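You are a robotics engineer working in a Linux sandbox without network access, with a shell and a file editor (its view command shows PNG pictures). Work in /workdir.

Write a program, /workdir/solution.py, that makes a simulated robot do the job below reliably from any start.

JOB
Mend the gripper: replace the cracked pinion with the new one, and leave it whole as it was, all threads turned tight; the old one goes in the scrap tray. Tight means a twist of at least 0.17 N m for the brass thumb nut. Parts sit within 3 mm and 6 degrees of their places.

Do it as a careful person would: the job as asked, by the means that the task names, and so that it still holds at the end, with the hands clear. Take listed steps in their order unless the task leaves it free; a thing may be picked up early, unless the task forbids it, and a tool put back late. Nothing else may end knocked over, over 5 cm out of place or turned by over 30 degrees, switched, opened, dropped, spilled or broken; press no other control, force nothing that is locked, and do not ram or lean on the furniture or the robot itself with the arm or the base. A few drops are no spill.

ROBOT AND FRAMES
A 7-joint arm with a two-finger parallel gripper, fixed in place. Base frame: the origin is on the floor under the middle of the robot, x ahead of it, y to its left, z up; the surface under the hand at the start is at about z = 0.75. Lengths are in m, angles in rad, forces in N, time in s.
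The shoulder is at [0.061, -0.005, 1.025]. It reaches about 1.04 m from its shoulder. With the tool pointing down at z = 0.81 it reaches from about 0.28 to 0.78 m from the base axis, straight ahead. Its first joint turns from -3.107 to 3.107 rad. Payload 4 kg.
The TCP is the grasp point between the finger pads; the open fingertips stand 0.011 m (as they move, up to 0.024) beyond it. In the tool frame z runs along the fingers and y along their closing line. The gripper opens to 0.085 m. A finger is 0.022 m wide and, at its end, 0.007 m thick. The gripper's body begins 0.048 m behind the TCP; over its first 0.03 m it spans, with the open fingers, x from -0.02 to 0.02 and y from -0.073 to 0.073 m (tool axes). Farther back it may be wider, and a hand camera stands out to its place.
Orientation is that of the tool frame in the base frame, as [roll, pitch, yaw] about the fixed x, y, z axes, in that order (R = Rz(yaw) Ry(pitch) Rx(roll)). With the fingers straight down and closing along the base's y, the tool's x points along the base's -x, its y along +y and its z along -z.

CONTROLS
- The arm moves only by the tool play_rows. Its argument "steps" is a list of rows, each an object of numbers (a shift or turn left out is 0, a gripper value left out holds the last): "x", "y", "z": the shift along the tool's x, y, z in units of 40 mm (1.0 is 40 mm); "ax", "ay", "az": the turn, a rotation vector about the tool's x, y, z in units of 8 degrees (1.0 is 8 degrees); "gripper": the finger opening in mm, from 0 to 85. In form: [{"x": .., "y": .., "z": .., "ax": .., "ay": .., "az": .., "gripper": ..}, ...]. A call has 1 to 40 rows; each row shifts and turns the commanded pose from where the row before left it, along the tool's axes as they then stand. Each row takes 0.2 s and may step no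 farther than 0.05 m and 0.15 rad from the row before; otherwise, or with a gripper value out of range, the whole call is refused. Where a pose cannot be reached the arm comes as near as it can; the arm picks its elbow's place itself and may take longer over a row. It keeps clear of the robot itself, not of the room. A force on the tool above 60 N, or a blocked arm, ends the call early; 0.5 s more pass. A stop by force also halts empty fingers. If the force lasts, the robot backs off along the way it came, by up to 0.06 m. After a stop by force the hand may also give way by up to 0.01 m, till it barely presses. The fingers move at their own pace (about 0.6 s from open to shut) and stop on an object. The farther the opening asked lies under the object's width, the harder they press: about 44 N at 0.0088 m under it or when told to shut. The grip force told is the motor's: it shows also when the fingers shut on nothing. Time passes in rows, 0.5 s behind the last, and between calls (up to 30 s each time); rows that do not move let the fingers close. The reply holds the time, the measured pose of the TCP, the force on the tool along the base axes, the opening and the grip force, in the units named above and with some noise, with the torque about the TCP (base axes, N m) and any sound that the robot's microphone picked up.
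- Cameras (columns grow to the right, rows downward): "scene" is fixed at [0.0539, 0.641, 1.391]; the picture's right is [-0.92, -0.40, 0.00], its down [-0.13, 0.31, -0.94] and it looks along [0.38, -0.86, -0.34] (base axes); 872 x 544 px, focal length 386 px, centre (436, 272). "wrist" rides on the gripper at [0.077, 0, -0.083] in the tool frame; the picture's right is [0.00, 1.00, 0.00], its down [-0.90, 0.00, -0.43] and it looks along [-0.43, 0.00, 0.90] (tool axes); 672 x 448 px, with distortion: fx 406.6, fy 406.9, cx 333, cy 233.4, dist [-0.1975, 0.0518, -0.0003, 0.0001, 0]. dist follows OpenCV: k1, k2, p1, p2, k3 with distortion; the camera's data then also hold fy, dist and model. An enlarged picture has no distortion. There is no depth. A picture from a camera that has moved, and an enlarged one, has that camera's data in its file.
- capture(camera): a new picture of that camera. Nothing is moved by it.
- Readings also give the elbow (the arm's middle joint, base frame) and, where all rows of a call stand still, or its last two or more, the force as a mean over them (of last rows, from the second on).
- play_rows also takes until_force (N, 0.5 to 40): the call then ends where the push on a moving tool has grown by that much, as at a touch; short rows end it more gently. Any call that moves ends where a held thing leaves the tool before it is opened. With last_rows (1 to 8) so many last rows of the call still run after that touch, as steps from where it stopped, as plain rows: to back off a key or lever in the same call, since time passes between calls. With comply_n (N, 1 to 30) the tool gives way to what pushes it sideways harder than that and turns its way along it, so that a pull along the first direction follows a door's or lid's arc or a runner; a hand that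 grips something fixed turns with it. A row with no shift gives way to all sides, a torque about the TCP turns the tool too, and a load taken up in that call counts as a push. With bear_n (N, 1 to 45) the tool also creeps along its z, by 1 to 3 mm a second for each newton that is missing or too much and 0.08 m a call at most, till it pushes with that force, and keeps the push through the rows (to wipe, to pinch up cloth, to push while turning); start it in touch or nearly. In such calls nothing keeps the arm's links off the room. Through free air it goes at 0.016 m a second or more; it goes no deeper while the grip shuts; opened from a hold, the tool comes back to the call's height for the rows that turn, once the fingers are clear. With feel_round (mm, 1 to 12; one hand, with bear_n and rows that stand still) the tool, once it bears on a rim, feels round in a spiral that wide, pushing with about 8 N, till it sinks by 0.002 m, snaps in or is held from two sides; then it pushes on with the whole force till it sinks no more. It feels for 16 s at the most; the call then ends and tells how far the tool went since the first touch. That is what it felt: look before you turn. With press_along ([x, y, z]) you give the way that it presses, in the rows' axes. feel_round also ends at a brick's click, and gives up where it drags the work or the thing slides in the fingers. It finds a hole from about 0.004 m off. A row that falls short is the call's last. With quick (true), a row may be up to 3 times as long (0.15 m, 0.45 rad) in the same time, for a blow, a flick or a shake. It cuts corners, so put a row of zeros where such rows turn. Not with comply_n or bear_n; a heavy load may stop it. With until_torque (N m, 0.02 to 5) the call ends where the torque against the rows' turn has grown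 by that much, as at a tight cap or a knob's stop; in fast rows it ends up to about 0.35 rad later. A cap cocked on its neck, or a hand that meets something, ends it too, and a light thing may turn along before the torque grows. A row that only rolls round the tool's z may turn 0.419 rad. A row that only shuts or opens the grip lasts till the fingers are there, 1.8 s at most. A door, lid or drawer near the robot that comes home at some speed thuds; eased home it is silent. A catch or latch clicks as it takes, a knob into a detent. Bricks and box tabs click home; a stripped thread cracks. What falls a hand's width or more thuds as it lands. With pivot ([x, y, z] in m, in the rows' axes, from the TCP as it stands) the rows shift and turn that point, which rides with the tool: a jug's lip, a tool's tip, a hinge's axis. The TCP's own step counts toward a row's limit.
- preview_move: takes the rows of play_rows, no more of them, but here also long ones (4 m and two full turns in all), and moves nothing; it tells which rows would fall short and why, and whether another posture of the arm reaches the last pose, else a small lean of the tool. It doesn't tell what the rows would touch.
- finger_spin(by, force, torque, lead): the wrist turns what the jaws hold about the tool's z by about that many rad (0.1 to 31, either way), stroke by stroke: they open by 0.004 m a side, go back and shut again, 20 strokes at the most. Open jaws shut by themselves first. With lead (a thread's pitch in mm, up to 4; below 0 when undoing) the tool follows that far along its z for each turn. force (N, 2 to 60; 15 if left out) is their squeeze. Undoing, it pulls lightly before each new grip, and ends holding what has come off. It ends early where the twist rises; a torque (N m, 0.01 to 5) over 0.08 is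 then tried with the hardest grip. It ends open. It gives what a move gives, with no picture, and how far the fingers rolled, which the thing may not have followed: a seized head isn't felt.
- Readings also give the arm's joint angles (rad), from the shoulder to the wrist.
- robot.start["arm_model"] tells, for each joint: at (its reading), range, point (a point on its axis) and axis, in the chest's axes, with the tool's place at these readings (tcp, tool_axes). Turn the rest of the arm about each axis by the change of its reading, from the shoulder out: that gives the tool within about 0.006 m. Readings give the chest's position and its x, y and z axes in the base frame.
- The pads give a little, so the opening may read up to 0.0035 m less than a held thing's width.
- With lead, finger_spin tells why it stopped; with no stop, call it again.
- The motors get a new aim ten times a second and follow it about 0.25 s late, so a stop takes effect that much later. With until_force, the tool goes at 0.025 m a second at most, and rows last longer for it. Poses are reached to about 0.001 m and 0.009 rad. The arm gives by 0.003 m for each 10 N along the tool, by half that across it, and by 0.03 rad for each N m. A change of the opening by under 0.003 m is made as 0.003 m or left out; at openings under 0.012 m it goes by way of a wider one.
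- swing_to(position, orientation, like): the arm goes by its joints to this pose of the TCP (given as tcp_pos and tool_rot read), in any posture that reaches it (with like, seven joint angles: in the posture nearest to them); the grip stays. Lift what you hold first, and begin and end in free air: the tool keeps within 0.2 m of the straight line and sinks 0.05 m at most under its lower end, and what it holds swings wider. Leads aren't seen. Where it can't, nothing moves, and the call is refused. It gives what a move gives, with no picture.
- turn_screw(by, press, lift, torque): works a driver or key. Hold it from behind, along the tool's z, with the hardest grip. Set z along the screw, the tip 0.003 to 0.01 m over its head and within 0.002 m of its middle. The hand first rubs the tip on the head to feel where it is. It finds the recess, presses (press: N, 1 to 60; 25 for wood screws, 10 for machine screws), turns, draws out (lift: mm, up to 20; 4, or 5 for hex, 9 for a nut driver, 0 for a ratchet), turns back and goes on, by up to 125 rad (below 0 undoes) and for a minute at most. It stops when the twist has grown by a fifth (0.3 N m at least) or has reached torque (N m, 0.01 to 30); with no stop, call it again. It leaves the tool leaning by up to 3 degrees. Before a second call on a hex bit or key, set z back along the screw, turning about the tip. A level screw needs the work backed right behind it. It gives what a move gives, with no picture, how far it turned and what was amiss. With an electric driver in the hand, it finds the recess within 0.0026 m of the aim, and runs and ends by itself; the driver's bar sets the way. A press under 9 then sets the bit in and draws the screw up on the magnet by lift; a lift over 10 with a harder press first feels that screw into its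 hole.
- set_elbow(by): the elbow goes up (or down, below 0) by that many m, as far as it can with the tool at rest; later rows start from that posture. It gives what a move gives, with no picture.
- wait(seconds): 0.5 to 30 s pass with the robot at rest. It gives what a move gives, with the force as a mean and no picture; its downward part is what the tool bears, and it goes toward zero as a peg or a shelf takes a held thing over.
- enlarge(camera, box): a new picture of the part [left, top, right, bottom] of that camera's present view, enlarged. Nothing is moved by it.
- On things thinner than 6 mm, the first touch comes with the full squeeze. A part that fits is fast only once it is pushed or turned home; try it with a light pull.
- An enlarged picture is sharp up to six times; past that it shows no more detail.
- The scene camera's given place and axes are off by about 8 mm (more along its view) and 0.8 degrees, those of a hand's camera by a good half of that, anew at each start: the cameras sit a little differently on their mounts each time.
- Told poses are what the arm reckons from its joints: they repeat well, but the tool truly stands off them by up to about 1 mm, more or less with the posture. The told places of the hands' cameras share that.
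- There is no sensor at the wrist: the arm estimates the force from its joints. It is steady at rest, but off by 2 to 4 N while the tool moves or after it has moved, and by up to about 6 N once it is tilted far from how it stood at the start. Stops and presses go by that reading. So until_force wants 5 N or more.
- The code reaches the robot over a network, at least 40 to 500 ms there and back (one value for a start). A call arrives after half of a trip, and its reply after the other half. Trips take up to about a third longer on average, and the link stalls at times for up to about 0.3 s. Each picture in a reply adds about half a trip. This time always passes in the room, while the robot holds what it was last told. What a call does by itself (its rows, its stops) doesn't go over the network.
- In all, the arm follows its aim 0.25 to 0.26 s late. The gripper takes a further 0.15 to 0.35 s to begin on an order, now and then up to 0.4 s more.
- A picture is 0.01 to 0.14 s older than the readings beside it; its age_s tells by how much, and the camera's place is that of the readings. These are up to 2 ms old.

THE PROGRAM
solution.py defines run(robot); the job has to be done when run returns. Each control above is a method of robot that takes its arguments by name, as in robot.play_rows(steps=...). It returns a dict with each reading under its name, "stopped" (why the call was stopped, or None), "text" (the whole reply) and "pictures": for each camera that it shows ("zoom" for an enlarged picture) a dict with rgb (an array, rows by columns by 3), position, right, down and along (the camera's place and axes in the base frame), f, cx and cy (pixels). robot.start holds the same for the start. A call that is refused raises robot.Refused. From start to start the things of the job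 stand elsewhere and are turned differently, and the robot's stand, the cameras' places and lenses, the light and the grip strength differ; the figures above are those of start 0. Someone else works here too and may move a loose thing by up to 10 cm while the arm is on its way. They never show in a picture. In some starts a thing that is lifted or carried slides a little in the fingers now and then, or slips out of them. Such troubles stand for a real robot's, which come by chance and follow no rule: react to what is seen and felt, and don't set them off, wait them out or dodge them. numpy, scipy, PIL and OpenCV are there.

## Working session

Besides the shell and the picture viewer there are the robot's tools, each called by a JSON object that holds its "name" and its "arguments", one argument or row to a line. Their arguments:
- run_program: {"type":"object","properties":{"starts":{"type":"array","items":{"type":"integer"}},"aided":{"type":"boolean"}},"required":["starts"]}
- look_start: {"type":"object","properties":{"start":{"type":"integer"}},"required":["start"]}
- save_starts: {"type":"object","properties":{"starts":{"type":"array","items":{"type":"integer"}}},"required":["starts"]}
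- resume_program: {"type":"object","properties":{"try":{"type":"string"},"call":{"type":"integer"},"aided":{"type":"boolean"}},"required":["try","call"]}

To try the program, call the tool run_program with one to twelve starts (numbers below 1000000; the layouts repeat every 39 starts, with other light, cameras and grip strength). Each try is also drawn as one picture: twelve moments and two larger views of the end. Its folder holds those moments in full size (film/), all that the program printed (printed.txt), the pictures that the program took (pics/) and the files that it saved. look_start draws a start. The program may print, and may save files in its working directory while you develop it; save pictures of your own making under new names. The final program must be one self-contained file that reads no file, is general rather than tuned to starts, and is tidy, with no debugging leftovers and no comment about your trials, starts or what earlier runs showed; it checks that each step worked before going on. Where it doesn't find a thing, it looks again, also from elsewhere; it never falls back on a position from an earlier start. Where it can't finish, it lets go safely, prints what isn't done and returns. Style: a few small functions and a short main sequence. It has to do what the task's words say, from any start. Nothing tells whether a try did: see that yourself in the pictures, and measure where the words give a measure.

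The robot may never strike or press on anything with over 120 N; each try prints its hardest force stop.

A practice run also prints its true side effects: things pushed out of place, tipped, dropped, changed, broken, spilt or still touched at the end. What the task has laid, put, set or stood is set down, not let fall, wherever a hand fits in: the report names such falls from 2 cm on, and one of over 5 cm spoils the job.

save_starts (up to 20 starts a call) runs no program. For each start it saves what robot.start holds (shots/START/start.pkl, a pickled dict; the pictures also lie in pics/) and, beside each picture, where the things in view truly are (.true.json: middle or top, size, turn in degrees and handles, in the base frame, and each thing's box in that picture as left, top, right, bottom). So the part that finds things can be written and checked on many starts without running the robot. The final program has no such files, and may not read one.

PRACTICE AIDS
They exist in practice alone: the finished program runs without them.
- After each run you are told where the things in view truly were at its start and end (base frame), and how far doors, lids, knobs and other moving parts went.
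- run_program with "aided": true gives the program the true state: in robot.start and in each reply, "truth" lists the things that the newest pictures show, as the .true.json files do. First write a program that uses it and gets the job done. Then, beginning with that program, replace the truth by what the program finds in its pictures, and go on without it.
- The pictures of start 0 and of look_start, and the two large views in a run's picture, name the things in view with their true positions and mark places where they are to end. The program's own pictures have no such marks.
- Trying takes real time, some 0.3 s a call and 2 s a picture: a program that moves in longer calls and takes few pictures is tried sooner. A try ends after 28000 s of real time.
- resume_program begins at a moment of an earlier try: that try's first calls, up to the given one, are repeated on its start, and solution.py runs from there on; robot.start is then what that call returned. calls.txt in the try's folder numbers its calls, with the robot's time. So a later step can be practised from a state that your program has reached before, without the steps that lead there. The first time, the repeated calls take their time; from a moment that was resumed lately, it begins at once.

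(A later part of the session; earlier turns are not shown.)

```bash
cd /workdir; sed -n 360,720p dev/core.py
```

```text
    def solids(self):
        points = hand_outline(self.reply['opening'])
        return [self.place + points[(points[:, 1] * side > 0) & (points[:, 2] > -0.05)] @ self.axes.T for side in (-1, 1)]

    def rebase(self, share=1.):
        """Draw the pose that the next rows start from towards the measured one."""
        lag = Rotation.from_euler('xyz', self.reply['tool_rot']) * Rotation.from_matrix(self.axes.T)
        self.aim = self.aim + share * (self.reply['tcp_pos'] - self.aim)
        self.axes = Rotation.from_rotvec(share ** 2 * lag.as_rotvec()).as_matrix() @ self.axes
        if share == 1:
            self.heading = heading_of(self.axes)

    def rows_to(self, goal, heading, tilt, pace):
        """Rows along the straight line to a pose, rolling the way that the last joint allows."""
        start, swing = self.aim, wrap(bearing(goal) - bearing(self.aim))
        joint = self.reply['joint angles'][6]
        roll = wrap(joint + heading - self.heading - swing) - joint + swing
        count = int(max(np.linalg.norm(goal - start) / pace, np.hypot(roll, tilt - self.tilt) / 0.11)) + 1
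        for share in np.linspace(0, 1, count + 1):
            aim = start + share * (goal - start)
            axes = leaning(aim, facing(self.heading + share * roll, self.tilt + share * (tilt - self.tilt)))
            turn = Rotation.from_matrix(self.axes.T @ axes).as_rotvec(degrees=True) / 8
            yield dict(zip(('x', 'y', 'z', 'ax', 'ay', 'az'), np.r_[(aim - self.aim) @ self.axes / 0.04, turn].tolist()))
            self.aim, self.axes = aim, axes
        self.heading, self.tilt = heading, tilt

    def move(self, goal, heading=None, tilt=None, pace=0.025, **limit):
        """Go straight to a pose; returns whether the force limit was met on the way."""
        heading, tilt = self.heading if heading is None else heading, self.tilt if tilt is None else tilt
        rows = list(self.rows_to(goal + self.bias, heading, tilt, pace))
        for first in range(0, len(rows), 40):
            self.reply = self.robot.play_rows(steps=rows[first:first + 40], **limit)
            halted = bool(self.reply['stopped']) or 'out of reach' in self.reply['text']
            if halted:
                self.aim[2] = self.reply['tcp_pos'][2]
                break
        if self.load and self.reply['opening'] < self.width - 2 * MM:
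            raise self.slip()
        if not limit and (halted or np.linalg.norm(self.place - goal) > 0.01):
            self.rebase()
            raise Mishap('the arm was held up')
        self.rebase(0.5 if abs(self.reply['contact_force'][2]) < 5 else 0)
        return halted

    def slip(self):
        """The mishap that the fingers have closed further: the load has slid, or it is gone."""
        self.grip(0)
        self.rebase()
        part, self.width, self.straight = self.load, self.reply['opening'], False
        if self.width < 4 * MM:
            self.load, part.place, part.lost = None, level(self.place, TABLE), True
        return Mishap(f'the {part.name} slipped')

    def settle(self, goal, heading=None):
        """Go to a place and make up for what the arm falls short of it."""
        for _ in range(4):
            self.move(goal, heading, pace=0.01)
            if apart(self.place, goal) < 0.45 * MM and abs(self.place[2] - goal[2]) < 0.8 * MM:
                break

    def lower(self, goal, force):
        """Go down slowly to a touch; returns how far above the goal it came."""
        self.move(goal - 8 * MM * UP, pace=2.5 * MM, until_force=force)
        return self.place[2] - goal[2]

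    def grip(self, opening):
        self.reply = self.robot.play_rows(steps=[{'gripper': float(min(opening / MM, 85))}])

    def twirl(self, strokes, sense):
        """Turn a nut down (sense 1) or up (-1) by half turns, following its thread; ends open."""
        rows = [{'gripper': 0}, *[{'az': sense * 180 / 64}] * 8,
                {'gripper': 33}, {'z': sense * 0.5 / 40}, *[{'az': -sense * 180 / 64}] * 8]
        for _ in range(strokes):
            self.reply = self.robot.play_rows(steps=rows)
            self.aim = self.aim - sense * 0.5 * MM * UP
            if self.reply['stopped']:
                self.rebase()
                raise Mishap('the hand was held up at the thumb nut')

    def spin(self, by, torque):
        """Turn the nut between the fingers down; returns whether it has taken this twist."""
        self.reply = self.robot.finger_spin(by=by, force=30, torque=torque, lead=1)
        self.rebase()
        return 'twist' in (self.reply['stopped'] or '')

    def raise_elbow(self):
        """The elbow sinks to one side as the hand moves about."""
        if abs(self.reply['joint angles'][2]) > 0.65:
            self.reply = self.robot.set_elbow(by=0.3)

    def look(self, point=None, radius=0.):
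        """A picture from the hand's camera, enlarged round the point where one is given."""
        whole = self.robot.start['pictures']['wrist']
        rows, columns = whole['rgb'].shape[:2]
        right, down, along = (self.axes @ CAMERA_AXES).T
        guess = View(dict(whole, position=self.place + self.axes @ CAMERA, right=right, down=down, along=along), self.mount)
        half = rows if point is None else max(radius / guess.grain(point), rows / 12)
        if half < 0.45 * rows:
            half = half * np.array([columns / rows, 1])
            middle = np.clip(guess.project(point), half, (columns, rows) - half)
            box = np.r_[middle - half, middle + half].round().tolist()
            picture = self.robot.enlarge(camera='wrist', box=box)['pictures']['zoom']
        else:
            picture = self.robot.capture(camera='wrist')['pictures']['wrist']
        told = View(picture, np.zeros(6))
        self.bias = self.reply['tcp_pos'] - (told.eye - told.axes @ CAMERA_AXES.T @ CAMERA)
        return View(picture, self.mount)


def hand_outline(opening):
    """Points on the fingers, their links, the hand's body and its camera (tool axes)."""
    side = opening / 2
    depths = -0.11, -0.07, -0.05, -0.022, -0.008, 0.012, TIPS
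    across = 0.045, 0.045, 0.02, 0.02, 0.014, 0.012, 0.011
    outer = 0.045, 0.073, 0.073, side + 0.032, side + 0.016, side + 0.014, side + 0.007
    inner = 0, 0, 0, side, side, side, side
    points = [(x * np.interp(z, depths, across), hand * y, z) for z in np.r_[TIPS:-0.11:-5 * MM, -0.12:-0.3:-0.02]
              for x, hand in product((-1, -0.5, 0, 0.5, 1), (-1, 1))
              for y in np.linspace(np.interp(z, depths, inner), np.interp(z, depths, outer), 4)]
    return np.vstack([points, lattice(0, 4, 1 / 4).reshape(-1, 3) * (0.03, 0.04, 0) + CAMERA + 0.018 * UP])


# The bench

class Bench:
    """What is known of the unit, the table round it and the loose things, and the looks that tell it."""

    CELL, CELLS = 2 * MM, 300
    NUT_TOP = TABLE + 0.0892
    SURE = 0.25

    def __init__(self, hand):
        self.hand = hand
        self.parts, self.fingers = [], []

    def at(self, along, across, z):
        """A point along the unit, across it towards the robot, and over the table."""
        return level(self.centre, TABLE + z) + about_z(self.yaw) @ (along, across, 0)

    def travel(self, goal, heading, tilt=0.):
        """Go up, across and down to a pose, clear of the unit."""
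        hand = self.hand
        low = self.fingers and all(finger.place[2] < TABLE + 0.01 for finger in self.fingers) and hand.load not in self.fingers
        cruise = TABLE + (0.145 if low else 0.188)
        if hand.place[2] < cruise - 3 * MM:
            hand.move(level(hand.aim - hand.bias, cruise))
        hand.move(level(goal, max(cruise, goal[2])), heading, tilt)
        hand.raise_elbow()
        if goal[2] < cruise:
            hand.move(goal)

    def look_from(self, point, distance, turn=np.pi):
        """Aim the camera at a point, past open fingers: aslant from a side, or as steeply as keeps the arm unfolded."""
        heading, tilt = bearing(point) + turn, (turn == np.pi) * np.interp(apart(point, SHOULDER), (0.3, 0.6), (0, CAMERA_TILT))
        self.travel(point - facing(heading, tilt) @ (CAMERA + distance * CAMERA_AXES[:, 2]), heading, tilt)
        self.hand.grip(0.085)

    def look_down(self, point, distance=0.4):
        self.look_from(level(point, TABLE), distance)
        return self.hand.look()

    def find_unit(self):
        """Look down on the table, from its middle outwards, for two thumb nuts the right distance apart."""
        hand = self.hand
        grid = lattice(level(SHOULDER, TABLE), 80, 0.01)
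        table = grid[is_table(View(hand.robot.start['pictures']['scene'], np.zeros(6)).colours(grid))]
        middle = bearing(table.mean(0) if len(table) else hand.place)
        first = bearing(hand.place)
        hand.reply = hand.robot.swing_to(
            position=level(SHOULDER + 0.45 * way(first), TABLE + 0.42).tolist(), like=[first, 0.3, 0, 1.3, 0, 1.1, 0],
            orientation=Rotation.from_matrix(facing(first + np.pi, CAMERA_TILT)).as_euler('xyz').tolist())
        hand.tilt = CAMERA_TILT
        hand.rebase()
        for distance, aside in product((0.55, 0.4), (0, 0.3, -0.3, 0.6, -0.6, 0.9, -0.9)):
            view = self.look_down(SHOULDER + distance * way(middle + aside), 0.46)
            grid = lattice(level(view.eye, self.NUT_TOP), 200, 2 * MM)
            for a, b in combinations(blobs(is_yellowish(view.colours(grid)), grid, 50, 250), 2):
                if abs(apart(a, b) - 0.16) < 0.012:
                    self.centre, self.yaw = (a + b) / 2, np.arctan2(b[1] - a[1], b[0] - a[0])
                    self.yaw += np.pi * (wrap(self.yaw - bearing(self.centre)) < 0)
                    if self.calibrate():
                        return
        raise Stuck('the gripper to be mended was not found')

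    def calibrate(self):
        """Sight both nuts from several poses; fit the unit's pose and the camera's mount to that."""
        hand, sightings = self.hand, []
        prior = np.r_[np.zeros(6), self.centre[:2], self.yaw]
        doubt = np.r_[[0.005] * 3, [0.008] * 3, 0.02, 0.02, 0.1]

        def misfit(x):
            misses = [(View(view.picture, x[:6]).project(np.r_[x[6:8], self.NUT_TOP] + 0.08 * end * way(x[8]))
                       - view.project(top)) / view.picture['f'] / 0.0005 for view, end, top in sightings]
            return np.concatenate(misses + [(x - prior) / doubt])

        def sight(end):
            foot = self.at(0.08 * end, 0, self.NUT_TOP - TABLE - NUT.height)
            span = 0.015 if len(sightings) < 3 else 0.008
            view = hand.look(foot + NUT.height * UP, NUT.radius + span)
            foot, _, score = view.match(NUT, foot, 0, span)
            if score > self.SURE:
                sightings.append((view, end, foot + NUT.height * UP))
                fit = least_squares(misfit, prior, x_scale=doubt).x
                hand.mount, self.centre, self.yaw = fit[:6], level(fit[6:8], TABLE), fit[8]
            return score > self.SURE

        self.look_down(self.centre)
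        if not (sight(-1) and sight(1)):
            return False
        hand.grip(0.04)
        for end, turn in (-1, 1), (-1, 0), (1, 0), (1, 1):
            self.travel(self.at(0.08 * end, 0, 0.19), self.yaw + turn * np.pi)
            if sight(end) and in_reach(self.at(0.08 * end, 0, 0.12), facing(0, 0)):
                hand.move(self.at(0.08 * end, 0, 0.135), until_force=10)
                sight(end)
        return len(sightings) >= 5

    def lookouts(self):
        return [self.at(along, across, 0) for along, across in
                [(0, -0.04), (-0.25, -0.04), (-0.25, 0.2), (0, 0.2), (0.25, 0.2), (0.25, -0.04)]]

    def survey(self):
        """Find the unit, map the bare table round it, and find the new pinion and the tray."""
        self.find_unit()
        self.grid = lattice(self.at(0, 0, 0), self.CELLS, self.CELL)
        self.bare = np.any([is_table(self.look_down(point).colours(self.grid)) for point in self.lookouts()], 0)
        self.fingers = [Part('finger', FINGER, self.at(-0.038, 0, 0.076), self.yaw),
                        Part('finger', FINGER, self.at(0.038, 0, 0.076), self.yaw + np.pi)]
        self.nuts = [Part('thumb nut', NUT, self.at(along, 0, 0.074)) for along in (0.08, -0.08)]
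        self.cover = Part('cover', COVER, self.at(0, 0, 0.069), self.yaw)
        self.bush = Part('bush', BUSH, self.at(0, 0, 0.081))
        self.old = Part('cracked pinion', OLD_PINION, self.at(0, 0, 0.059), self.yaw)
        self.new = Part('new pinion', NEW_PINION, self.old.seat, self.yaw)
        self.tray = Part('scrap tray', TRAY, self.old.seat)
        self.frame = Part('frame', FRAME, self.centre, self.yaw)
        self.parts = [*self.fingers, *self.nuts, self.cover, self.bush, self.old, self.new, self.tray, self.frame]
        self.search(self.tray)
        self.search(self.new)
        self.bare |= shadow(solids_of(self.parts), self.grid, margin=0.012)
        self.bare |= within(self.grid, self.centre, self.frame.axes, (0.115, 0.065))

    def others(self, *parts):
        return [part for part in self.parts if part not in parts]

    def cell(self, points):
        index = np.rint((points - self.grid[0, 0])[..., :2] / self.CELL).astype(int).clip(0, 2 * self.CELLS)
        return index[..., 1], index[..., 0]

    def evidence(self, view, part, grid):
        """What a fresh picture shows on a lattice on the table: a stray thing (1), none (-1), or it cannot tell (0)."""
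        rgb, others, unknown = view.colours(grid), self.others(part), depth(~self.bare) > 4
        known = shadow(solids_of([*others, Part('seat', part.shape, part.seat, part.seat_yaw)]), grid, view.eye, 4 * MM)
        hidden = np.any([unknown[self.cell(grid + share * (view.eye - grid))] for share in np.arange(0, 0.7, 0.1)], 0)
        hidden |= shadow(self.hand.solids(), grid, view.eye) | ~rgb.any(2)
        clear = self.bare[self.cell(grid)] & ~known & (depth(~hidden) * apart(grid[0, 0], grid[0, 1]) > 0.016)
        yellow = shadow(solids_of(other for other in others if other.shape.yellowish), grid, view.eye, 2 * MM)
        return np.where(clear, np.where(is_table(rgb), -1, 1), is_yellowish(rgb) & known & ~yellow & part.shape.yellowish)

    def sight(self, part, swing=np.pi):
        """Look closely where the part should stand; if it is there, note its pose."""
        shape = part.shape
        view = self.hand.look(part.place + 0.7 * shape.height * UP, max(shape.radius, 0.5 * shape.height) + 8 * MM)
        place, yaw, score = view.match(shape, part.place, part.yaw, 5 * MM, swing)
        seen = score > self.SURE * (0.6 if part is self.old and part.seated() else 1)
        if seen:
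            part.stand(place, yaw)
        if seen and shape is NUT and not part.seated():
            place, _, upturned = view.match(UPTURNED_NUT, place, 0, 5 * MM)
            if upturned > max(0.85 * score, 0.45):
                part.place, part.axes = place + shape.height * UP, np.diag([1., -1, -1])
        return seen

    def search(self, part):
        """Look for a part that stands on the table: where it was last seen, then all round the unit."""
        def allowed(points):
            taken = [apart(points, other.place) < 0.012 for other in self.others(part) if other.shape is part.shape]
            return (inland[self.cell(points)] < part.shape.radius + 0.02) & ~np.any(taken, 0)

        for point in [part.place] + self.lookouts():
            view = self.look_down(point)
            self.bare |= is_table(view.colours(self.grid))
            inland = depth(~self.bare) * self.CELL
            place, yaw, score = view.match(part.shape, level(point, TABLE), part.yaw, 0.2, allowed=allowed)
            if score > 0.6 * self.SURE:
                part.stand(place, yaw)
                if self.sight(part):
                    return
        if not self.locate(part):
            raise Stuck(f'the {part.name} was not found')

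    def locate(self, part):
        """Look for a part that may lie any way up, as a stray thing in the pictures."""
        area = (part.shape.size / self.CELL) ** 2
        for point in [part.place] + self.lookouts():
            view = self.look_down(point)
            strays = blobs(depth(self.evidence(view, part, self.grid) > 0) > 1, self.grid, 0.1 * area, 5 * area)
            for stray in sorted(strays, key=lambda stray: apart(stray, point))[:2]:
                if apart(stray, SHOULDER) < 0.9 and self.examine(part, self.landing(part, view.eye, stray)):
                    return True
        return False

    def landing(self, part, start, end):
        """Where a line first meets something that the part could lie on."""
        line = np.linspace(start, end, 800)
        inside = [within(line, centre, axes, half) for centre, axes, half in boxes_of(self.others(part)) if min(half[:2]) > 0.02]
        return [*line[np.any(inside, 0)], end][0]

    def examine(self, part, foot):
        """Look from four sides at what lies at this point; if the part fits that, note its pose."""
        shape, start, plans = part.shape, foot + 0.01 * UP, []
        doubt = -0.4 if shape.yellowish and foot[2] > TABLE + 0.05 else -0.1
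        for turn in np.pi, 1.9, 0.5, -1.9:
            self.look_from(start, 0.41, turn)
            view = self.hand.look(start, 1.5 * shape.size + 0.035)
            grid = lattice(cast(start, view.eye), 100, (shape.size + 0.012) / 60)
            evidence = self.evidence(view, part, grid)
            plans.append((view.eye, grid, np.where(evidence, evidence, doubt)))
            if len(plans) == 2 and max((evidence > 0).mean() for _, _, evidence in plans) < 0.01:
                return False
        middle, axes, score = fit_pose(shape, start, foot[2], plans)
        if score < 0.5 or np.linalg.norm(middle - start) > shape.size + 0.015 or middle[2] < TABLE:
            return False
        place, floor = middle - shape.height / 2 * UP, self.landing(part, middle, level(middle, TABLE))
        if within(place, part.seat, np.eye(3), (4 * MM, 4 * MM, 0.016)):
            part.stand(part.seat, heading_of(axes))
        elif shape.radius * apart(axes[:, 2], 0) < 5 * MM and (axes[2, 2] > 0 or shape in (NUT, BUSH)):
            part.stand(floor if abs(place[2] - floor[2]) < 6 * MM else place, heading_of(axes))
        else:
            part.place, part.axes = middle - shape.height / 2 * axes[:, 2], axes
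        return True

    def obstacles(self, *but):
        """Boxes round the known things, and a height map of the unknown ones, taken to rise steeply."""
        return boxes_of(self.others(*but)), np.where(self.bare, 0, 0.03 + 1.9 * self.CELL * depth(~self.bare))

    def fits(self, obstacles, place, heading, tilt, opening):
        """Whether the hand can come down, and then along its fingers, to this pose."""
        (boxes, heights), axes = obstacles, facing(heading, tilt)
        cramped = apart(place - (WRIST + 0.085) * axes[:, 2], SHOULDER) < 0.26 or axes[:, 2] @ way(bearing(place)) < -0.45
        if cramped or not in_reach(place, axes) or abs(wrap(heading - bearing(place))) < 0.4:
            return False
        path = [place - back * axes[:, 2] + up * UP for back, up in ((0, 0), (0.02, 0), (0.04, 0), (0.04, 0.03))]
        points = np.array(path)[:, None] + hand_outline(opening) @ axes.T
        return (np.all(points[..., 2] > TABLE + heights[self.cell(points)])
                and not any(within(points, centre, turn, half + (2 * MM, 2 * MM, 0)).any() for centre, turn, half in boxes))

    def room_for(self, part, choices=([],)):
        """A roomy spot near the part's seat, and the first choice of hand poses (heading, tilt) that all fit there."""
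        obstacles, half = self.obstacles(), part.shape.half
        room = self.CELL * depth(self.bare & ~shadow(solids_of(self.parts), self.grid))
        spots, stretch = self.grid[::5, ::5].reshape(-1, 3), (half[0] - half[1]) * way(self.yaw)
        roomy = np.min([room[self.cell(spots + k * stretch)] for k in (-1, 0, 1)], 0) - half[1]
        behind = (spots - self.centre) @ way(self.yaw - np.pi / 2) > 0.02
        cost = apart(spots, part.seat) + 0.1 * behind + (roomy < 0.057)
        usable = (roomy > 0.035) & (abs(apart(spots, SHOULDER) - 0.52) < 0.16)
        for spot, poses in product(spots[usable][np.argsort(cost[usable])], choices):
            if all(self.fits(obstacles, spot + 0.028 * UP, *pose, 0.06) for pose in [*poses, (self.yaw, 0), (self.yaw + np.pi, 0)]):
                return spot, poses
        raise Stuck(f'there is no room on the table for the {part.name}')
```

```bash
cd /workdir; sed -n 720,1100p dev/core.py; cat dev/tail.py; cat dev/drop.py; cat dev/sum.sh dev/show.sh dev/ed.py
```

```text
    def reserve(self, part):
        """Choose a spot for the part, and see that the table is still bare there."""
        while True:
            part.spot, _ = self.room_for(part)
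            view = self.look_down(part.spot - 0.04 * way(bearing(part.spot)))
            strays = (depth(self.evidence(view, part, self.grid) > 0) > 2) & within(
                self.grid, part.spot, self.frame.axes, part.shape.half + 0.025)
            if not strays.any():
                return
            self.bare &= ~strays


# Handling

def grasps(bench, part):
    """The ways (place, heading, tilt, opening) in which the hand can grip the part, those nearest to its axis first."""
    shape, axis, obstacles = part.shape, part.axes[:, 2], bench.obstacles(part)
    if abs(axis[2]) < 0.95:
        headings = np.arctan2(axis[1], axis[0]) + QUARTERS
    elif shape.period < np.pi:
        headings = bench.yaw + np.radians(sorted(range(-180, 180, 15), key=abs))
    else:
        headings = bench.yaw + wrap(part.yaw + np.pi - bench.yaw, shape.period) + QUARTERS
    poses = sorted(product(headings, (0, 0.12, -0.12, 0.25, -0.25, 0.4, -0.4, 0.55, -0.55, 0.7, 0.85, 1)),
                   key=lambda pose: round(facing(*pose)[:, 2] @ axis + 0.2 * abs(pose[1]), 4))
    for play, (heading, tilt) in product((PLAY, PLAY / 2), poses):
        axes, (point, width) = facing(heading, tilt), part.grip(heading)
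        place = point - (TIPS - 5 * MM) * axes[:, 2]
        rise = 0.01 * abs(tilt) if part.upright else min(part.heights()) + 2 * MM - place[2] - min(hand_outline(width) @ axes[2])
        place = place + max(rise, 0) * UP
        sight_line = np.linspace(part.place + shape.height * UP, place + axes @ (CAMERA - 0.04 * UP), 40)
        hidden = part.upright and any(within(sight_line, *box).any() for box in obstacles[0])
        if part.seated() or (width < 0.04 and not hidden and bench.fits(obstacles, place, heading, tilt, width + play)):
            yield place, heading, tilt, width + play


def make_room(bench, part):
    """Move the nearest taller part that was put on the table out of the way."""
    taller = [other for other in bench.others(part) if other.spot is not None
              and other.place[2] == TABLE and max(other.heights()) > max(part.heights()) and apart(other.place, part.place) < 0.12]
    if not taller:
        raise Stuck(f'the hand cannot get at the {part.name}')
    persist(take_off, bench, min(taller, key=lambda other: apart(other.place, part.place)))


def close_in(hand, place, heading, back):
    """Go along the fingers to a place, from this far back."""
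    hand.settle(place - back * hand.axes[:, 2], heading)
    if hand.move(place, pace=5 * MM, until_force=10) and np.linalg.norm(hand.place - place) > 3 * MM:
        hand.move(place - back * hand.axes[:, 2])
        raise Mishap('the hand met something on its way')
    hand.settle(place)


def reach_for(bench, part):
    """Bring the open fingers round a part, looking for it anew if it is not where it was."""
    hand, back, tried = bench.hand, part.shape.height + 0.015, 0 if part.seated() else part.misses
    part.misses += 1
    for _ in range(6):
        choices = list(islice(grasps(bench, part), tried + 1))
        if not choices:
            make_room(bench, part)
            continue
        place, heading, tilt, opening = choices[-1]
        expected, yaw, upright = part.place, part.yaw, part.upright
        hand.grip(opening)
        bench.travel(place - back * facing(heading, tilt)[:, 2], heading, tilt)
        if upright and not bench.sight(part):
            bench.search(part)
            continue
        if part.shape is NUT and part.seated():
            part.place = part.seat
        turn = wrap(part.yaw - yaw, part.shape.period) * (part.shape.period >= np.pi)
        if abs(turn) < 0.1 and part.upright == upright:
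            return close_in(hand, place + part.place - expected, heading + turn, back - 8 * MM)
    raise Stuck(f'the {part.name} is never where it was seen')


def unscrew(hand):
    """Turn the nut up its stud till a light pull lifts it."""
    hand.twirl(12, -1)
    for _ in range(6):
        hand.twirl(1, -1)
        hand.grip(0)
        if not hand.move(hand.aim - hand.bias + 6 * MM * UP, pace=2 * MM, until_force=10):
            return
    raise Mishap('the thumb nut does not come off')


def pick(bench, part):
    """Grip a part, note how it sits between the pads, and lift it free of the unit."""
    hand = bench.hand
    reach_for(bench, part)
    hand.grip(0)
    hand.width = hand.reply['opening']
    if abs(hand.width - part.grip(hand.heading)[1]) > 4 * MM:
        part.lost = True
        raise Mishap(f'the {part.name} was not gripped')
    hand.hold, hand.hold_axes = (part.place - hand.place) @ hand.axes * (1, 0, 1), hand.axes.T @ part.axes
    crosswise = part.shape.period >= np.pi and abs(hand.hold_axes[1, 1]) < 0.9
    hand.straight = part.upright and not (hand.tilt or crosswise)
    if part.shape is NUT and part.seated():
        unscrew(hand)
    hand.load, part.misses, above = part, 0, hand.aim - hand.bias
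    if part.seated():
        hand.move(above + max(TABLE + 0.098 - part.seat[2], 0.015) * UP, pace=4 * MM)
    elif within(part.place, bench.centre, bench.frame.axes, [*COVER.half + part.shape.half[1] + 6 * MM, 0.03]):
        offset = (part.place - bench.centre) @ bench.frame.axes
        away = bench.frame.axes @ np.r_[np.sign(offset[:2]) * (abs(offset[:2]) > COVER.half), 0]
        hand.move(above + 3 * MM * UP)
        hand.move(above + 3 * MM * UP + 0.015 * away, pace=4 * MM, until_force=8)


def let_go(bench, place, yaw):
    """Open the hand, draw it back and see whether the part stands at this place."""
    hand, part = bench.hand, bench.hand.load
    hand.load = None
    part.stand(place, yaw)
    hand.grip(hand.width + PLAY)
    hand.move(hand.place - (part.shape.height + 0.015) * hand.axes[:, 2], pace=0.01)
    part.lost = not bench.sight(part)
    return not part.lost


def set_down(bench, spot, heading, tilt=0.):
    """Lower the load to a touch on the spot and let go of it."""
    hand, part, axes = bench.hand, bench.hand.load, facing(heading, tilt)
    pose = axes @ hand.hold_axes
    goal = spot - axes @ hand.hold - min(np.vstack(part.shape.solids) @ pose[2]) * UP
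    bench.travel(goal + max(part.shape.height, 0.03) * UP, heading, tilt)
    if not hand.move(goal + 6 * MM * UP, pace=5 * MM, until_force=8):
        hand.lower(goal, 7)
    if not (let_go(bench, spot, heading_of(pose)) and pose[2, 2] > 0.9):
        part.lost = True
        raise Mishap(f'the {part.name} does not stand where it was put')


def heading_for(bench, yaw, tilt=0.):
    """The heading, as near along the unit as may be, at which the load has this yaw."""
    hand, period = bench.hand, bench.hand.load.shape.period
    turn = yaw - heading_of(facing(bench.yaw, tilt) @ hand.hold_axes)
    return bench.yaw + wrap(turn, period if period < np.pi else 2 * np.pi)


def park(bench):
    """Put the load on the table: upright if the hand can tilt that far, or else lying where a tilted hand can get at it."""
    hand, part = bench.hand, bench.hand.load
    if hand.straight:
        return set_down(bench, part.spot, heading_for(bench, part.seat_yaw))
    axis = hand.hold_axes[:, 2]
    tilt = np.arctan2(axis[0], -axis[2]) if abs(axis[1]) < 0.7 else hand.tilt
    while not -0.85 < tilt < 1.3:
        tilt -= np.sign(tilt) * np.pi / 2
    tilt = np.clip(tilt, -0.55, 1)
    x, y, z = facing(0, tilt) @ axis
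    choices = [[(heading, tilt)] + [(heading + np.arctan2(y, x), 1)] * int(z < 0.7)
               for heading in heading_for(bench, part.seat_yaw, tilt) + QUARTERS]
    spot, poses = bench.room_for(part, choices)
    set_down(bench, spot, *poses[0])


def fetch(bench, part):
    """Pick a part up; unless that gives a straight hold, grip it anew where there is room."""
    if part.spot is None:
        bench.reserve(part)
    for _ in range(2):
        pick(bench, part)
        if bench.hand.straight:
            return
        park(bench)
    raise Mishap(f'the {part.name} was not gripped straight')


def insert(bench, part, rest):
    """Lower the held part to where it rests on the unit, trying a little to each side if it catches."""
    hand, rise = bench.hand, (TABLE + 0.097 - rest[2]) * UP
    for k in range(7):
        nudge, twist = 0.8 * MM * ((k + 3) // 4) * way(2.2 * k), 0.06 * ((k + 1) // 2) * (-1) ** k
        heading = heading_for(bench, part.seat_yaw + twist * (part is bench.new)) + np.pi * (part.shape is NUT)
        goal = rest + nudge - facing(heading, 0) @ hand.hold
        if k == 0:
            bench.travel(goal + rise + 0.012 * UP, heading)
        hand.settle(goal + rise, heading)
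        if hand.lower(goal, 8) < 3 * MM:
            return goal
        hand.move(goal + rise, pace=5 * MM)
    raise Mishap(f'the {part.name} does not go on')


def screw_on(hand, goal):
    """Run the nut down till it binds, then twist it as hard as the fingers hold."""
    nut, hand.load, heading = hand.load, None, hand.heading
    nut.stand(nut.seat, 0)
    hand.twirl(11, 1)
    if not any(hand.spin(12, 0.2) for _ in range(5)):
        raise Mishap('the thumb nut does not get tight')
    hand.spin(1.5, 0.4)
    hand.move(goal - 6 * MM * UP, heading)
    hand.load = nut


def snap_on(hand, goal):
    for force in 25, 38:
        hand.move(goal - 0.6 * force * MM * UP, pace=2 * MM, until_force=force)
        snapped = 'heard' in hand.reply['text']
        hand.move(goal, until_force=40)
        if snapped:
            return
    if hand.place[2] > goal[2] + MM:
        raise Mishap('the finger did not snap on')


def find_post(bench, finger):
    """The racks slide, so a finger's post is looked for afresh."""
    post = Part('post', POST, finger.seat, bench.yaw)
    for turn in np.pi, 0, np.pi / 2:
        bench.travel(level(finger.seat, TABLE + 0.188), finger.seat_yaw + turn)
        if bench.sight(post, swing=0):
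            return bench.at((post.place - bench.centre) @ way(bench.yaw), 0, finger.seat[2] - TABLE)
    raise Mishap('the post for the finger was not seen')


# The steps of the job

def take_off(bench, part):
    bench.reserve(part)
    pick(bench, part)
    park(bench)


def scrap(bench, part):
    """Set the part down in the tray, as near its middle as the hand can get."""
    hand, tray = bench.hand, bench.tray
    bench.search(tray)
    obstacles, grasp = bench.obstacles(part, tray), (part.shape.pinch + TIPS - 5 * MM) * UP
    spots = lattice(tray.place + 4 * MM * UP, 8, 4 * MM).reshape(-1, 3)
    spots = spots[within(spots, tray.place, tray.axes, TRAY.half - 0.03)
                  & ~within(spots, bench.centre, bench.frame.axes, COVER.half + 0.024)]
    choices = product(spots[np.argsort(apart(spots, tray.place))], bench.yaw + np.arange(12) * np.pi / 6)
    spot, heading = next(((spot, heading) for spot, heading in choices if bench.fits(obstacles, spot + grasp, heading, 0, 0.04)),
                         (tray.place + 4 * MM * UP, bench.yaw))
    fetch(bench, part)
    if part.seated():
        bench.new.seat_yaw = part.yaw
    bench.travel(spot + grasp + 0.09 * UP, heading)
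    if is_warm(hand.look().colours(spot + ring(19, 0)[None])).mean() < 0.8:
        raise Mishap('the tray has been moved')
    set_down(bench, spot, heading)
    bench.search(tray)
    if not within(part.place, tray.place, tray.axes, TRAY.half - 0.015):
        part.lost = True
        raise Mishap(f'the {part.name} is not in the tray')


def put_on(bench, part):
    hand = bench.hand
    if part.place[2] > TABLE + MM:
        take_off(bench, part)
    rest = find_post(bench, part) if part.shape is FINGER else part.seat + 6 * MM * UP * (part.shape is NUT)
    fetch(bench, part)
    goal = insert(bench, part, rest)
    if part.shape is NUT:
        screw_on(hand, goal)
    if part.shape is FINGER:
        snap_on(hand, goal)
        if apart(rest, part.seat) > 1.2 * MM:
            hand.move(goal + part.seat - rest, pace=MM, until_force=12)
    if not (let_go(bench, part.seat, part.seat_yaw) and part.seated(2.5 * MM)):
        raise Mishap(f'the {part.name} does not sit right')


def empty_hand(bench):
    if bench.hand.load:
        park(bench)
    elif bench.hand.reply['grasp_force'] > 5:
        bench.hand.grip(bench.hand.reply['opening'] + PLAY)


def persist(step, bench, part):
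    """Do a step; after a mishap, put down what is held or find what fell, and begin the step again."""
    for _ in range(10):
        try:
            empty_hand(bench)
            if part.lost and not bench.locate(part):
                part.stand(part.seat, part.seat_yaw)    # the one place where it would not show as a stray
            part.lost = False
            return step(bench, part)
        except Mishap as mishap:
            print(f'Trying again: {mishap}.')
    raise Stuck(f'it went wrong too often with the {part.name}')


def run(robot):
    bench = Bench(Hand(robot))
    try:
        bench.survey()
        stack = [*bench.fingers, *bench.nuts, bench.cover, bench.bush]
        for part in stack:
            persist(take_off, bench, part)
        persist(scrap, bench, bench.old)
        for part in [bench.new, *reversed(stack)]:
            persist(put_on, bench, part)
        print('The gripper is mended.')
    except (Stuck, Mishap, robot.Refused) as trouble:
        print(f'The gripper is not mended: {trouble}.')
        with suppress(Stuck, Mishap, robot.Refused):
            empty_hand(bench)
    bench.hand.move(level(bench.hand.place, TABLE + 0.3), until_force=20)


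# ---- practice logging ----
import traceback as _tb, pickle as _pk, time as _time
np.set_printoptions(precision=1, suppress=True, linewidth=220)
_L = open('log.txt', 'w', buffering=1)
_S = dict(n=0, truth=[], pic=0, last={})
def _log(*a): print(*a, file=_L)
_NAMES = {id(OLD_PINION): 'cracked', id(NEW_PINION): 'new pin', id(BUSH): 'bush', id(NUT): 'nut', id(COVER): 'cover', id(FINGER): 'finger', id(POST): 'post', id(TRAY): 'tray'}
def _pos(t): return np.r_[t.get('centre', t.get('top'))[:2], t.get('foot_top_z', [0.75])[0]]
class _Proxy:
    def __init__(s, r): s._r = r; s.start = r.start; s.Refused = r.Refused
    def __getattr__(s, name):
        f = getattr(s._r, name)
        def call(**kw):
            r = f(**kw); _S['n'] += 1
            if name in ('capture', 'enlarge'):
                _S['truth'] = r.get('truth') or []; _S['pic'] += 1
                _log(_S['n'], name, 'pic', _S['pic'], kw.get('box', ''))
                for t in _S['truth']:
                    key = (t['name'], *np.round(_pos(t), 3), t['yaw'], t.get('tilt'))
                    if key not in _S['last'] and t['name'] != 'leaflet':
                        _S['last'][key] = 1; _log('      truth', t['name'], _pos(t) * 1000, t['yaw'], 'tilt', t.get('tilt'))
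            elif 'tcp_pos' in r:
                h = _S['hand']
                known = ('time', 'tcp_pos', 'tool_rot', 'contact_force', 'torque', 'opening', 'grasp_force', 'joint angles', 'elbow', 'joints allow', 'chest', 'mean force')
                extra = [l[:330] for l in r['text'].split('\n') if not l.startswith(known)]
                a = {k: (len(v) if 'gripper' not in v[0] else 'g%d' % v[0]['gripper']) if k == 'steps' else v for k, v in kw.items() if k not in ('position', 'orientation', 'like')}
                e = Rotation.from_matrix(Rotation.from_euler('xyz', r['tool_rot']).as_matrix() @ h.axes.T).as_rotvec() * 1000
                _log(_S['n'], name[:4], *a.values(), 't', r['time'], np.array(r['tcp_pos']) * 1000, 'e', (r['tcp_pos'] - h.aim) * 1000, e.round(), 'F', np.array(r['contact_force']), 'op', round(r['opening'] * 1000, 1), round(r['grasp_force']), 'q', np.array(r['joint angles'])[[2, 6]], extra or '')
            return r
        return call
_hi = Hand.__init__
def _hinit(s, robot): _hi(s, robot); _S['hand'] = s
Hand.__init__ = _hinit
_m = View.match
def _match(s, shape, place, yaw, span, *a, **k):
    p, y, q = _m(s, shape, place, yaw, span, *a, **k)
    name = _NAMES.get(id(shape), 'other'); T = [t for t in _S['truth'] if name in t['name']]; err = ''
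    if T:
        t = min(T, key=lambda t: apart(_pos(t), p))
        err = f"err {(p + _S['hand'].bias - _pos(t)) * 1000} {np.degrees(wrap(y - np.radians(t['yaw']), min(shape.period, np.pi))):.1f}"
    _log('   match', name, 'score %.2f' % q, p * 1000, '%.1f' % np.degrees(y), 'moved', (p - place)[:2] * 1000, 'span', round(span * 1000), 'grain %.2f' % (s.grain(p) * 1000), err)
    return p, y, q
View.match = _match
def _wrap(name):
    f = globals()[name]
    def g(*a, **k):
        _log('==', name, *[x.name for x in a if isinstance(x, Part)])
        try: return f(*a, **k)
        except Exception as e:
            _log('!!', name, type(e).__name__, e)
            if isinstance(e, Stuck): b = a[0]; _pk.dump(dict(centre=b.centre, yaw=b.yaw, bare=b.bare, parts=[(p.name, p.place, p.axes, p.seat, p.seat_yaw) for p in b.parts]), open('stuck.pkl', 'wb'))
            raise
    globals()[name] = g
for _n in ('take_off', 'scrap', 'put_on', 'pick', 'park', 'insert'): _wrap(_n)
_c = Bench.calibrate
def _cal(s):
    ok = _c(s); _log('== calibrated', ok, 'mount', (s.hand.mount * 1000).round(2).tolist(), 'centre', (s.centre * 1000).round(2).tolist(), 'yaw %.2f' % np.degrees(s.yaw), 'bias', s.hand.bias * 1000); return ok
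Bench.calibrate = _cal
_ex = Bench.examine
def _exa(s, part, foot):
    _S['fit'] = None; ray = [foot]
    ok = _ex(s, part, foot); msg = ''
    T = [t for t in _S['truth'] if _NAMES[id(part.shape)] in t['name']]
    if T:
        t = min(T, key=lambda t: apart(_pos(t), part.place if ok else ray[-1])); P = np.vstack(solids_of([part]))
        msg = f"true {(np.array(t.get('centre', t.get('top'))) - s.centre) @ s.frame.axes * 1000} tilt {t.get('tilt')}"
        if ok: msg += f" got {np.degrees(np.arccos(min(1, part.axes[2, 2]))):.0f} err {((P.min(0) + P.max(0)) / 2 - t.get('centre', t.get('top'))) * 1000}"
    _log('## examine', part.name, ok, _S['fit'], 'at', ((ray[-1] - s.centre) @ s.frame.axes * 1000)[:2], msg); return ok
Bench.examine = _exa
_fp = fit_pose
def fit_pose(shape, middle, floor, plans):
    r = _fp(shape, middle, floor, plans); _S['fit'] = round(r[2], 2)
    _pk.dump((_NAMES[id(shape)], middle, floor, [(e, g[0, 0], g[0, 1, 0] - g[0, 0, 0], ev.astype(np.float16)) for e, g, ev in plans], r, _S['truth']), open('fit%d.pkl' % _S['n'], 'wb'))
    return r
_run = run
def run(robot):
    try: _run(_Proxy(robot))
    except Exception: _log(_tb.format_exc()); raise

# ---- practice: drop carried parts at a random moment ----
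_rng = np.random.default_rng(int(abs(_time.time() * 1e6)) % 2 ** 31)
_D = dict(k=None)
_pg = _Proxy.__getattr__
def _dg(s, name):
    f = _pg(s, name)
    if name != 'play_rows': return f
    def call(**kw):
        h, rows = _S['hand'], kw['steps']
        if _S['n'] > _D.get('limit', 1e9): raise Stuck('harness: step too long')
        if _D['k'] is not None and h.load and 'gripper' not in rows[0] and not kw.get('until_force'):
            if _D['k'] < len(rows):
                k = _D['k']; _D['k'] = None
                head = [dict(r) for r in rows[:k + 3]] + [{}] * 2
                head[k]['gripper'] = h.width * 1000 + 3.5
                _log('## DROP', h.load.name)
                f(steps=head); r = f(steps=[{'gripper': 0}])
                return f(steps=rows[k + 3:]) if r['opening'] > 0.004 and rows[k + 3:] else r
            _D['k'] -= len(rows)
        return f(**kw)
    return call
_Proxy.__getattr__ = _dg
_persist = persist
def persist(step, bench, part):
    chance = {'cover': 0.3, 'finger': 0.35}.get(part.name, 0.8)
    _D['k'] = int(_rng.integers(2, 50 if part.shape is NUT and _D.get('on') else 22)) if _rng.random() < chance else None
    _D['limit'] = _S['n'] + 330
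    if part is bench.old: _D['on'] = True
    try: _persist(step, bench, part)
    finally: _D['k'] = None; _D['limit'] = 1e9
print = lambda *a, **k: __import__('builtins').print(*a, **k) if k or 'Trying' not in a[0] else None
#!/bin/bash
# compact story of a run
for r in "$@"; do echo "--- $r"; awk '/^[0-9]+ /{n=$1} / pic /{p=$4} /^(##|== (take_off|put_on|scrap)|!! (take_off|put_on|scrap))/{print n"/"p, $0}' runs/$r/log.txt | sed -E 's/  +/ /g; s/\[ /[/g; s/(\.[0-9]) *\]/\1]/g; s/Mishap the //' | grep -v "slipped out" | grep -v "False None" | cut -c1-150 | head -${N:-60}; done
show () 
{ 
    awk -v a=$2 -v b=$3 '/^[0-9]+ /{n=$1} n>=a && n<=b' runs/$1/log.txt | sed -E 's/  +/ /g; s/\[ /[/g; s/the commanded pose is now the measured one//' | cut -c1-${W:-210}
}
show "$@"
class Ed:
    def __init__(s,f='/workdir/dev/core.py'): s.f=f; s.s=open(f).read()
    def rep(s,a,b):
        assert s.s.count(a)==1,(s.s.count(a),a)
        s.s=s.s.replace(a,b)
    def between(s,a,b,new):
        i=s.s.index(a); j=s.s.index(b,i) if b else len(s.s)
        s.s=s.s[:i]+new+s.s[j:]
    def save(s): open(s.f,'w').write(s.s)
```

```bash
cd /workdir; N=400 dev/sum.sh 023_start14 | tail -14; W=200 dev/show.sh 023_start14 632 665
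```

```text
486/88 == put_on cover
507/90 == put_on thumb nut
516/91 ## DROP thumb nut
519/91 !! put_on thumb nut slipped
539/96 ## examine thumb nut True 0.92 at [-109.1 47. ] true [-110.7 47.3 7. ] tilt 0 got 0 err [0.1 0.7 0.6]
539/96 == put_on thumb nut
594/100 == put_on thumb nut
609/101 ## DROP thumb nut
612/101 !! put_on thumb nut slipped
634/106 ## examine thumb nut True 0.9 at [80.5 0.1] true [79.6 0.1 88. ] tilt 0 got 0 err [0.4 0.3 -6.4]
634/106 == put_on thumb nut
634/106 == take_off thumb nut
665/108 !! take_off Refused row 1 steps farther than a row can; nothing moved
665/108 !! put_on Refused row 1 steps farther than a row can; nothing moved
632 set_ 0.3 t 1748.2 [710.1 -300.7 1121.2] e [-0. 0.4 -0.1] [2. -1. 1.] F [-0.1 0.2 0.4] op 85.3 0 q [0.8 -1.9] ['out of reach, approached as far as the arm can: row 1']
633 play g85 t 1749.3 [710.1 -300.7 1121.1] e [-0. 0.4 -0.2] [0. 0. 1.] F [0.1 0.7 0.8] op 85.3 0 q [0.8 -1.9] 
634 enlarge pic 106 [155.0, 239.0, 324.0, 351.0]
## examine thumb nut True 0.9 at [80.5 0.1] true [79.6 0.1 88. ] tilt 0 got 0 err [0.4 0.3 -6.4]
== put_on thumb nut
== take_off thumb nut
635 play 12 t 1756.3 [609.6 -250.4 1041.9] e [0.2 -0.2 -0.1] [-3. 1. 4.] F [-0.5 -0.5 0.3] op 85.3 0 q [1.1 -2.6] 
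636 set_ 0.3 t 1758.6 [609.8 -250.6 1041.7] e [0.3 -0.3 -0.3] [-3. -1. 3.] F [0. 1.9 -0.3] op 85.3 0 q [0.5 -2.9] ['out of reach, approached as far as the arm can: row 1']
637 play g85 t 1760.5 [609.8 -250.5 1041.4] e [0.3 -0.2 -0.6] [-2. 0. 3.] F [0.2 1.9 -0.2] op 85.3 0 q [0.5 -2.9] 
638 capture pic 107 
== pick thumb nut
639 play g39 t 1763.4 [609.2 -250.6 1041.7] e [-0.3 -0.3 -0.3] [-2. 0. 3.] F [-0.5 1.3 0.4] op 39.2 0 q [0.5 -2.9] 
640 play 40 t 1772.3 [631.8 -362.2 898.5] e [-1.2 2.4 3.5] [-3. 6. -109.] F [0.5 -0.9 1. ] op 39.2 0 q [0.6 1.4] 
641 play 1 t 1773.6 [633.4 -364.7 895.3] e [0.4 -0.1 0.3] [0. -3. -1.] F [0.1 -0.6 2. ] op 39.2 0 q [0.5 1.5] 
642 play 2 t 1775.0 [632.7 -364.9 881.6] e [-0.3 -0.3 0. ] [0. -3. -1.] F [0.3 -0.5 1.6] op 39.2 0 q [0.5 1.5] 
643 enlarge pic 108 [237.0, 231.0, 405.0, 343.0]
 match nut score 0.46 [636.5 -360.7 824. ] -163.5 moved [3.1 3. ] span 5 grain 0.10 err [3.2 2.7 -5.7] 0.0
644 play 2 t 1777.0 [632.5 -364.3 874.1] e [-0.5 0. 0.2] [0. -3. -1.] F [0.7 -0.3 1.9] op 39.2 0 q [0.5 1.5] 
645 play 2 t 1778.3 [633.2 -363.9 873. ] e [0.2 0.4 -0.9] [2. -1. -1.] F [-0.3 -0.7 1.1] op 39.2 0 q [0.5 1.5] 
646 play 2 t 1779.8 [632.3 -364.6 874.4] e [-0.7 -0.3 0.5] [0. -3. -3.] F [0.3 -0.7 0.9] op 39.2 0 q [0.5 1.5] 
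647 play 2 t 1781.1 [633.1 -364.8 873.1] e [0.1 -0.5 -0.8] [2. -1. -3.] F [0.4 0.2 1.4] op 39.2 0 q [0.5 1.5] 
648 play 6 10 t 1783.3 [633.1 -364.5 851.7] e [0.1 -0.2 -0. ] [-2. 4. 4.] F [0.3 -0.3 1.7] op 39.2 0 q [0.5 1.5] 
649 play 2 t 1784.7 [633.1 -364.5 851.9] e [0.1 -0.2 0.2] [-3. 2. 4.] F [0.2 -0.3 0.9] op 39.2 0 q [0.5 1.5] 
650 play g0 t 1786.4 [632.9 -364.3 851.9] e [-0.2 0.1 0.1] [-1. 3. 3.] F [-0.5 0.3 0.9] op 23.9 34 q [0.5 1.5] 
651 play g0 t 1789.6 [633.2 -364.7 851.5] e [0.1 -0.3 -0.3] [-1. 6. 1675.] F [-1.3 -2.2 -0.4] op 23.7 34 q [0.1 3.1] ['out of reach, approached as far as the arm can: row 6 (row 6: joint 5, 7 at its e
652 play g0 t 1791.0 [633.3 -364.6 851.5] e [0.2 -0.2 -0.8] [-2. 8. 1677.] F [-3.2 -2.6 -0.3] op 23.7 34 q [0.1 3.1] ['out of reach, approached as far as the arm can: row 2 (row 2: joint 5, 7 at its e
653 play g0 t 1792.3 [633.3 -364.6 851.5] e [0.2 -0.2 -1.3] [-2. 8. 1675.] F [-4.7 -2.7 -0.3] op 23.7 34 q [0.1 3.1] ['out of reach, approached as far as the arm can: row 2 (row 2: joint 5, 7 at its e
654 play g0 t 1793.7 [633.3 -364.6 851.5] e [0.2 -0.2 -1.8] [-2. 8. 1679.] F [-5.9 -2.7 -0.2] op 23.7 34 q [0.1 3.1] ['out of reach, approached as far as the arm can: row 2 (row 2: joint 5, 7 at its e
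655 play g0 t 1795.1 [633.3 -364.6 851.5] e [0.2 -0.2 -2.3] [-2. 8. 1681.] F [-6.1 -2.9 0.1] op 23.7 34 q [0.1 3.1] ['out of reach, approached as far as the arm can: row 2 (row 2: joint 5, 7 at its en
656 play g0 t 1796.5 [633.4 -364.6 851.5] e [0.3 -0.2 -2.8] [4. 15. 1686.] F [-6. -4.3 0. ] op 23.7 34 q [0.1 3.1] ['out of reach, approached as far as the arm can: row 2 (row 2: joint 5, 7 at its end
657 play g0 t 1797.8 [633.4 -364.6 851.5] e [0.3 -0.2 -3.3] [7. 15. 1681.] F [-5.4 -5.9 -0.4] op 23.7 33 q [0.1 3.1] ['out of reach, approached as far as the arm can: row 2 (row 2: joint 5, 7 at its e
658 play g0 t 1799.2 [633.4 -364.6 851.5] e [0.3 -0.2 -3.8] [8. 16. 1684.] F [-7.4 -6.1 -0.5] op 23.7 34 q [0.1 3.1] ['out of reach, approached as far as the arm can: row 2 (row 2: joint 5, 7 at its e
659 play g0 t 1800.5 [633.5 -364.6 851.4] e [0.4 -0.2 -4.4] [10. 21. 1684.] F [-9.4 -5.8 -0.5] op 23.7 34 q [0.1 3.1] ['out of reach, approached as far as the arm can: row 2 (row 2: joint 5, 7 at its 
660 play g0 t 1801.9 [633.5 -364.6 851.4] e [0.4 -0.2 -4.9] [11. 22. 1686.] F [-9.2 -5.7 -0.3] op 23.7 34 q [0.1 3.1] ['out of reach, approached as far as the arm can: row 2 (row 2: joint 5, 7 at its 
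661 play g0 t 1803.3 [633.5 -364.6 851.4] e [0.4 -0.2 -5.4] [13. 22. 1686.] F [-10.2 -6. 0. ] op 23.7 34 q [0.1 3.1] ['out of reach, approached as far as the arm can: row 2 (row 2: joint 5, 7 at its e
662 play g0 t 1804.7 [633.5 -364.5 851.4] e [0.4 -0.1 -5.9] [9. 31. 1688.] F [-10.3 -7.9 0.3] op 23.7 33 q [0.1 3.1] ['out of reach, approached as far as the arm can: row 2 (row 2: joint 5, 7 at its e
663 play g0 t 1806.0 [633.6 -364.5 851.4] e [0.5 -0.1 -6.4] [9. 32. 1686.] F [-11.6 -7.8 0.2] op 23.7 34 q [0.1 3.1] ['out of reach, approached as far as the arm can: row 2 (row 2: joint 5, 7 at its e
664 play g0 t 1807.2 [633.6 -364.5 851.3] e [0.5 -0.1 -7. ] [9. 32. 1686.] F [-11.7 -7.9 0.5] op 23.7 34 q [0.1 3.1] 
665 play 5 10 t 1810.0 [643.1 -355.1 859.4] e [10. 9.3 -4.9] [6. 26. 1697.] F [0.9 -0.2 -0.3] op 23.7 33 q [0.1 3.1] 
!! pick Refused row 1 steps farther than a row can; nothing moved
!! take_off Refused row 1 steps farther than a row can; nothing moved
!! put_on Refused row 1 steps farther than a row can; nothing moved
== park
```

```bash
cd /workdir; grep calibrated runs/023_start14/log.txt; grep -n "== take_off thumb nut" runs/023_start14/log.txt | head; awk '/^[0-9]+ /{n=$1} /== pick thumb nut/{print n}' runs/023_start14/log.txt; N=400 dev/sum.sh 023_start14 | head -14
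```

```text
== calibrated True mount [4.53, -4.52, 5.14, 5.12, -0.78, -3.32] centre [576.76, -420.27, 750.0] yaw 44.97 bias [-0.6 -0.9 -0. ]
138:== take_off thumb nut
183:== take_off thumb nut
257:== take_off thumb nut
313:== take_off thumb nut
805:== take_off thumb nut
104
141
203
249
507
539
557
594
638
--- 023_start14
56/22 == take_off finger
79/25 == take_off finger
100/28 == take_off thumb nut
137/31 == take_off thumb nut
167/33 ## DROP thumb nut
170/33 !! take_off thumb nut slipped
188/38 ## examine thumb nut False 0.46 at [-68.1 80.7] true [-118.5 113.1 7. ] tilt 180
200/42 ## examine thumb nut True 0.95 at [-117.4 114.5] true [-118.5 113.1 7. ] tilt 180 got 0 err [0.5 0.6 0.6]
200/42 == take_off thumb nut
224/45 !! take_off thumb nut does not stand where it was put
245/50 ## examine thumb nut True 0.93 at [-107.5 199.5] true [-107.2 196.5 12. ] tilt 90 got 90 err [-1.4 -0.5 -0.2]
245/50 == take_off thumb nut
265/52 == take_off cover
```

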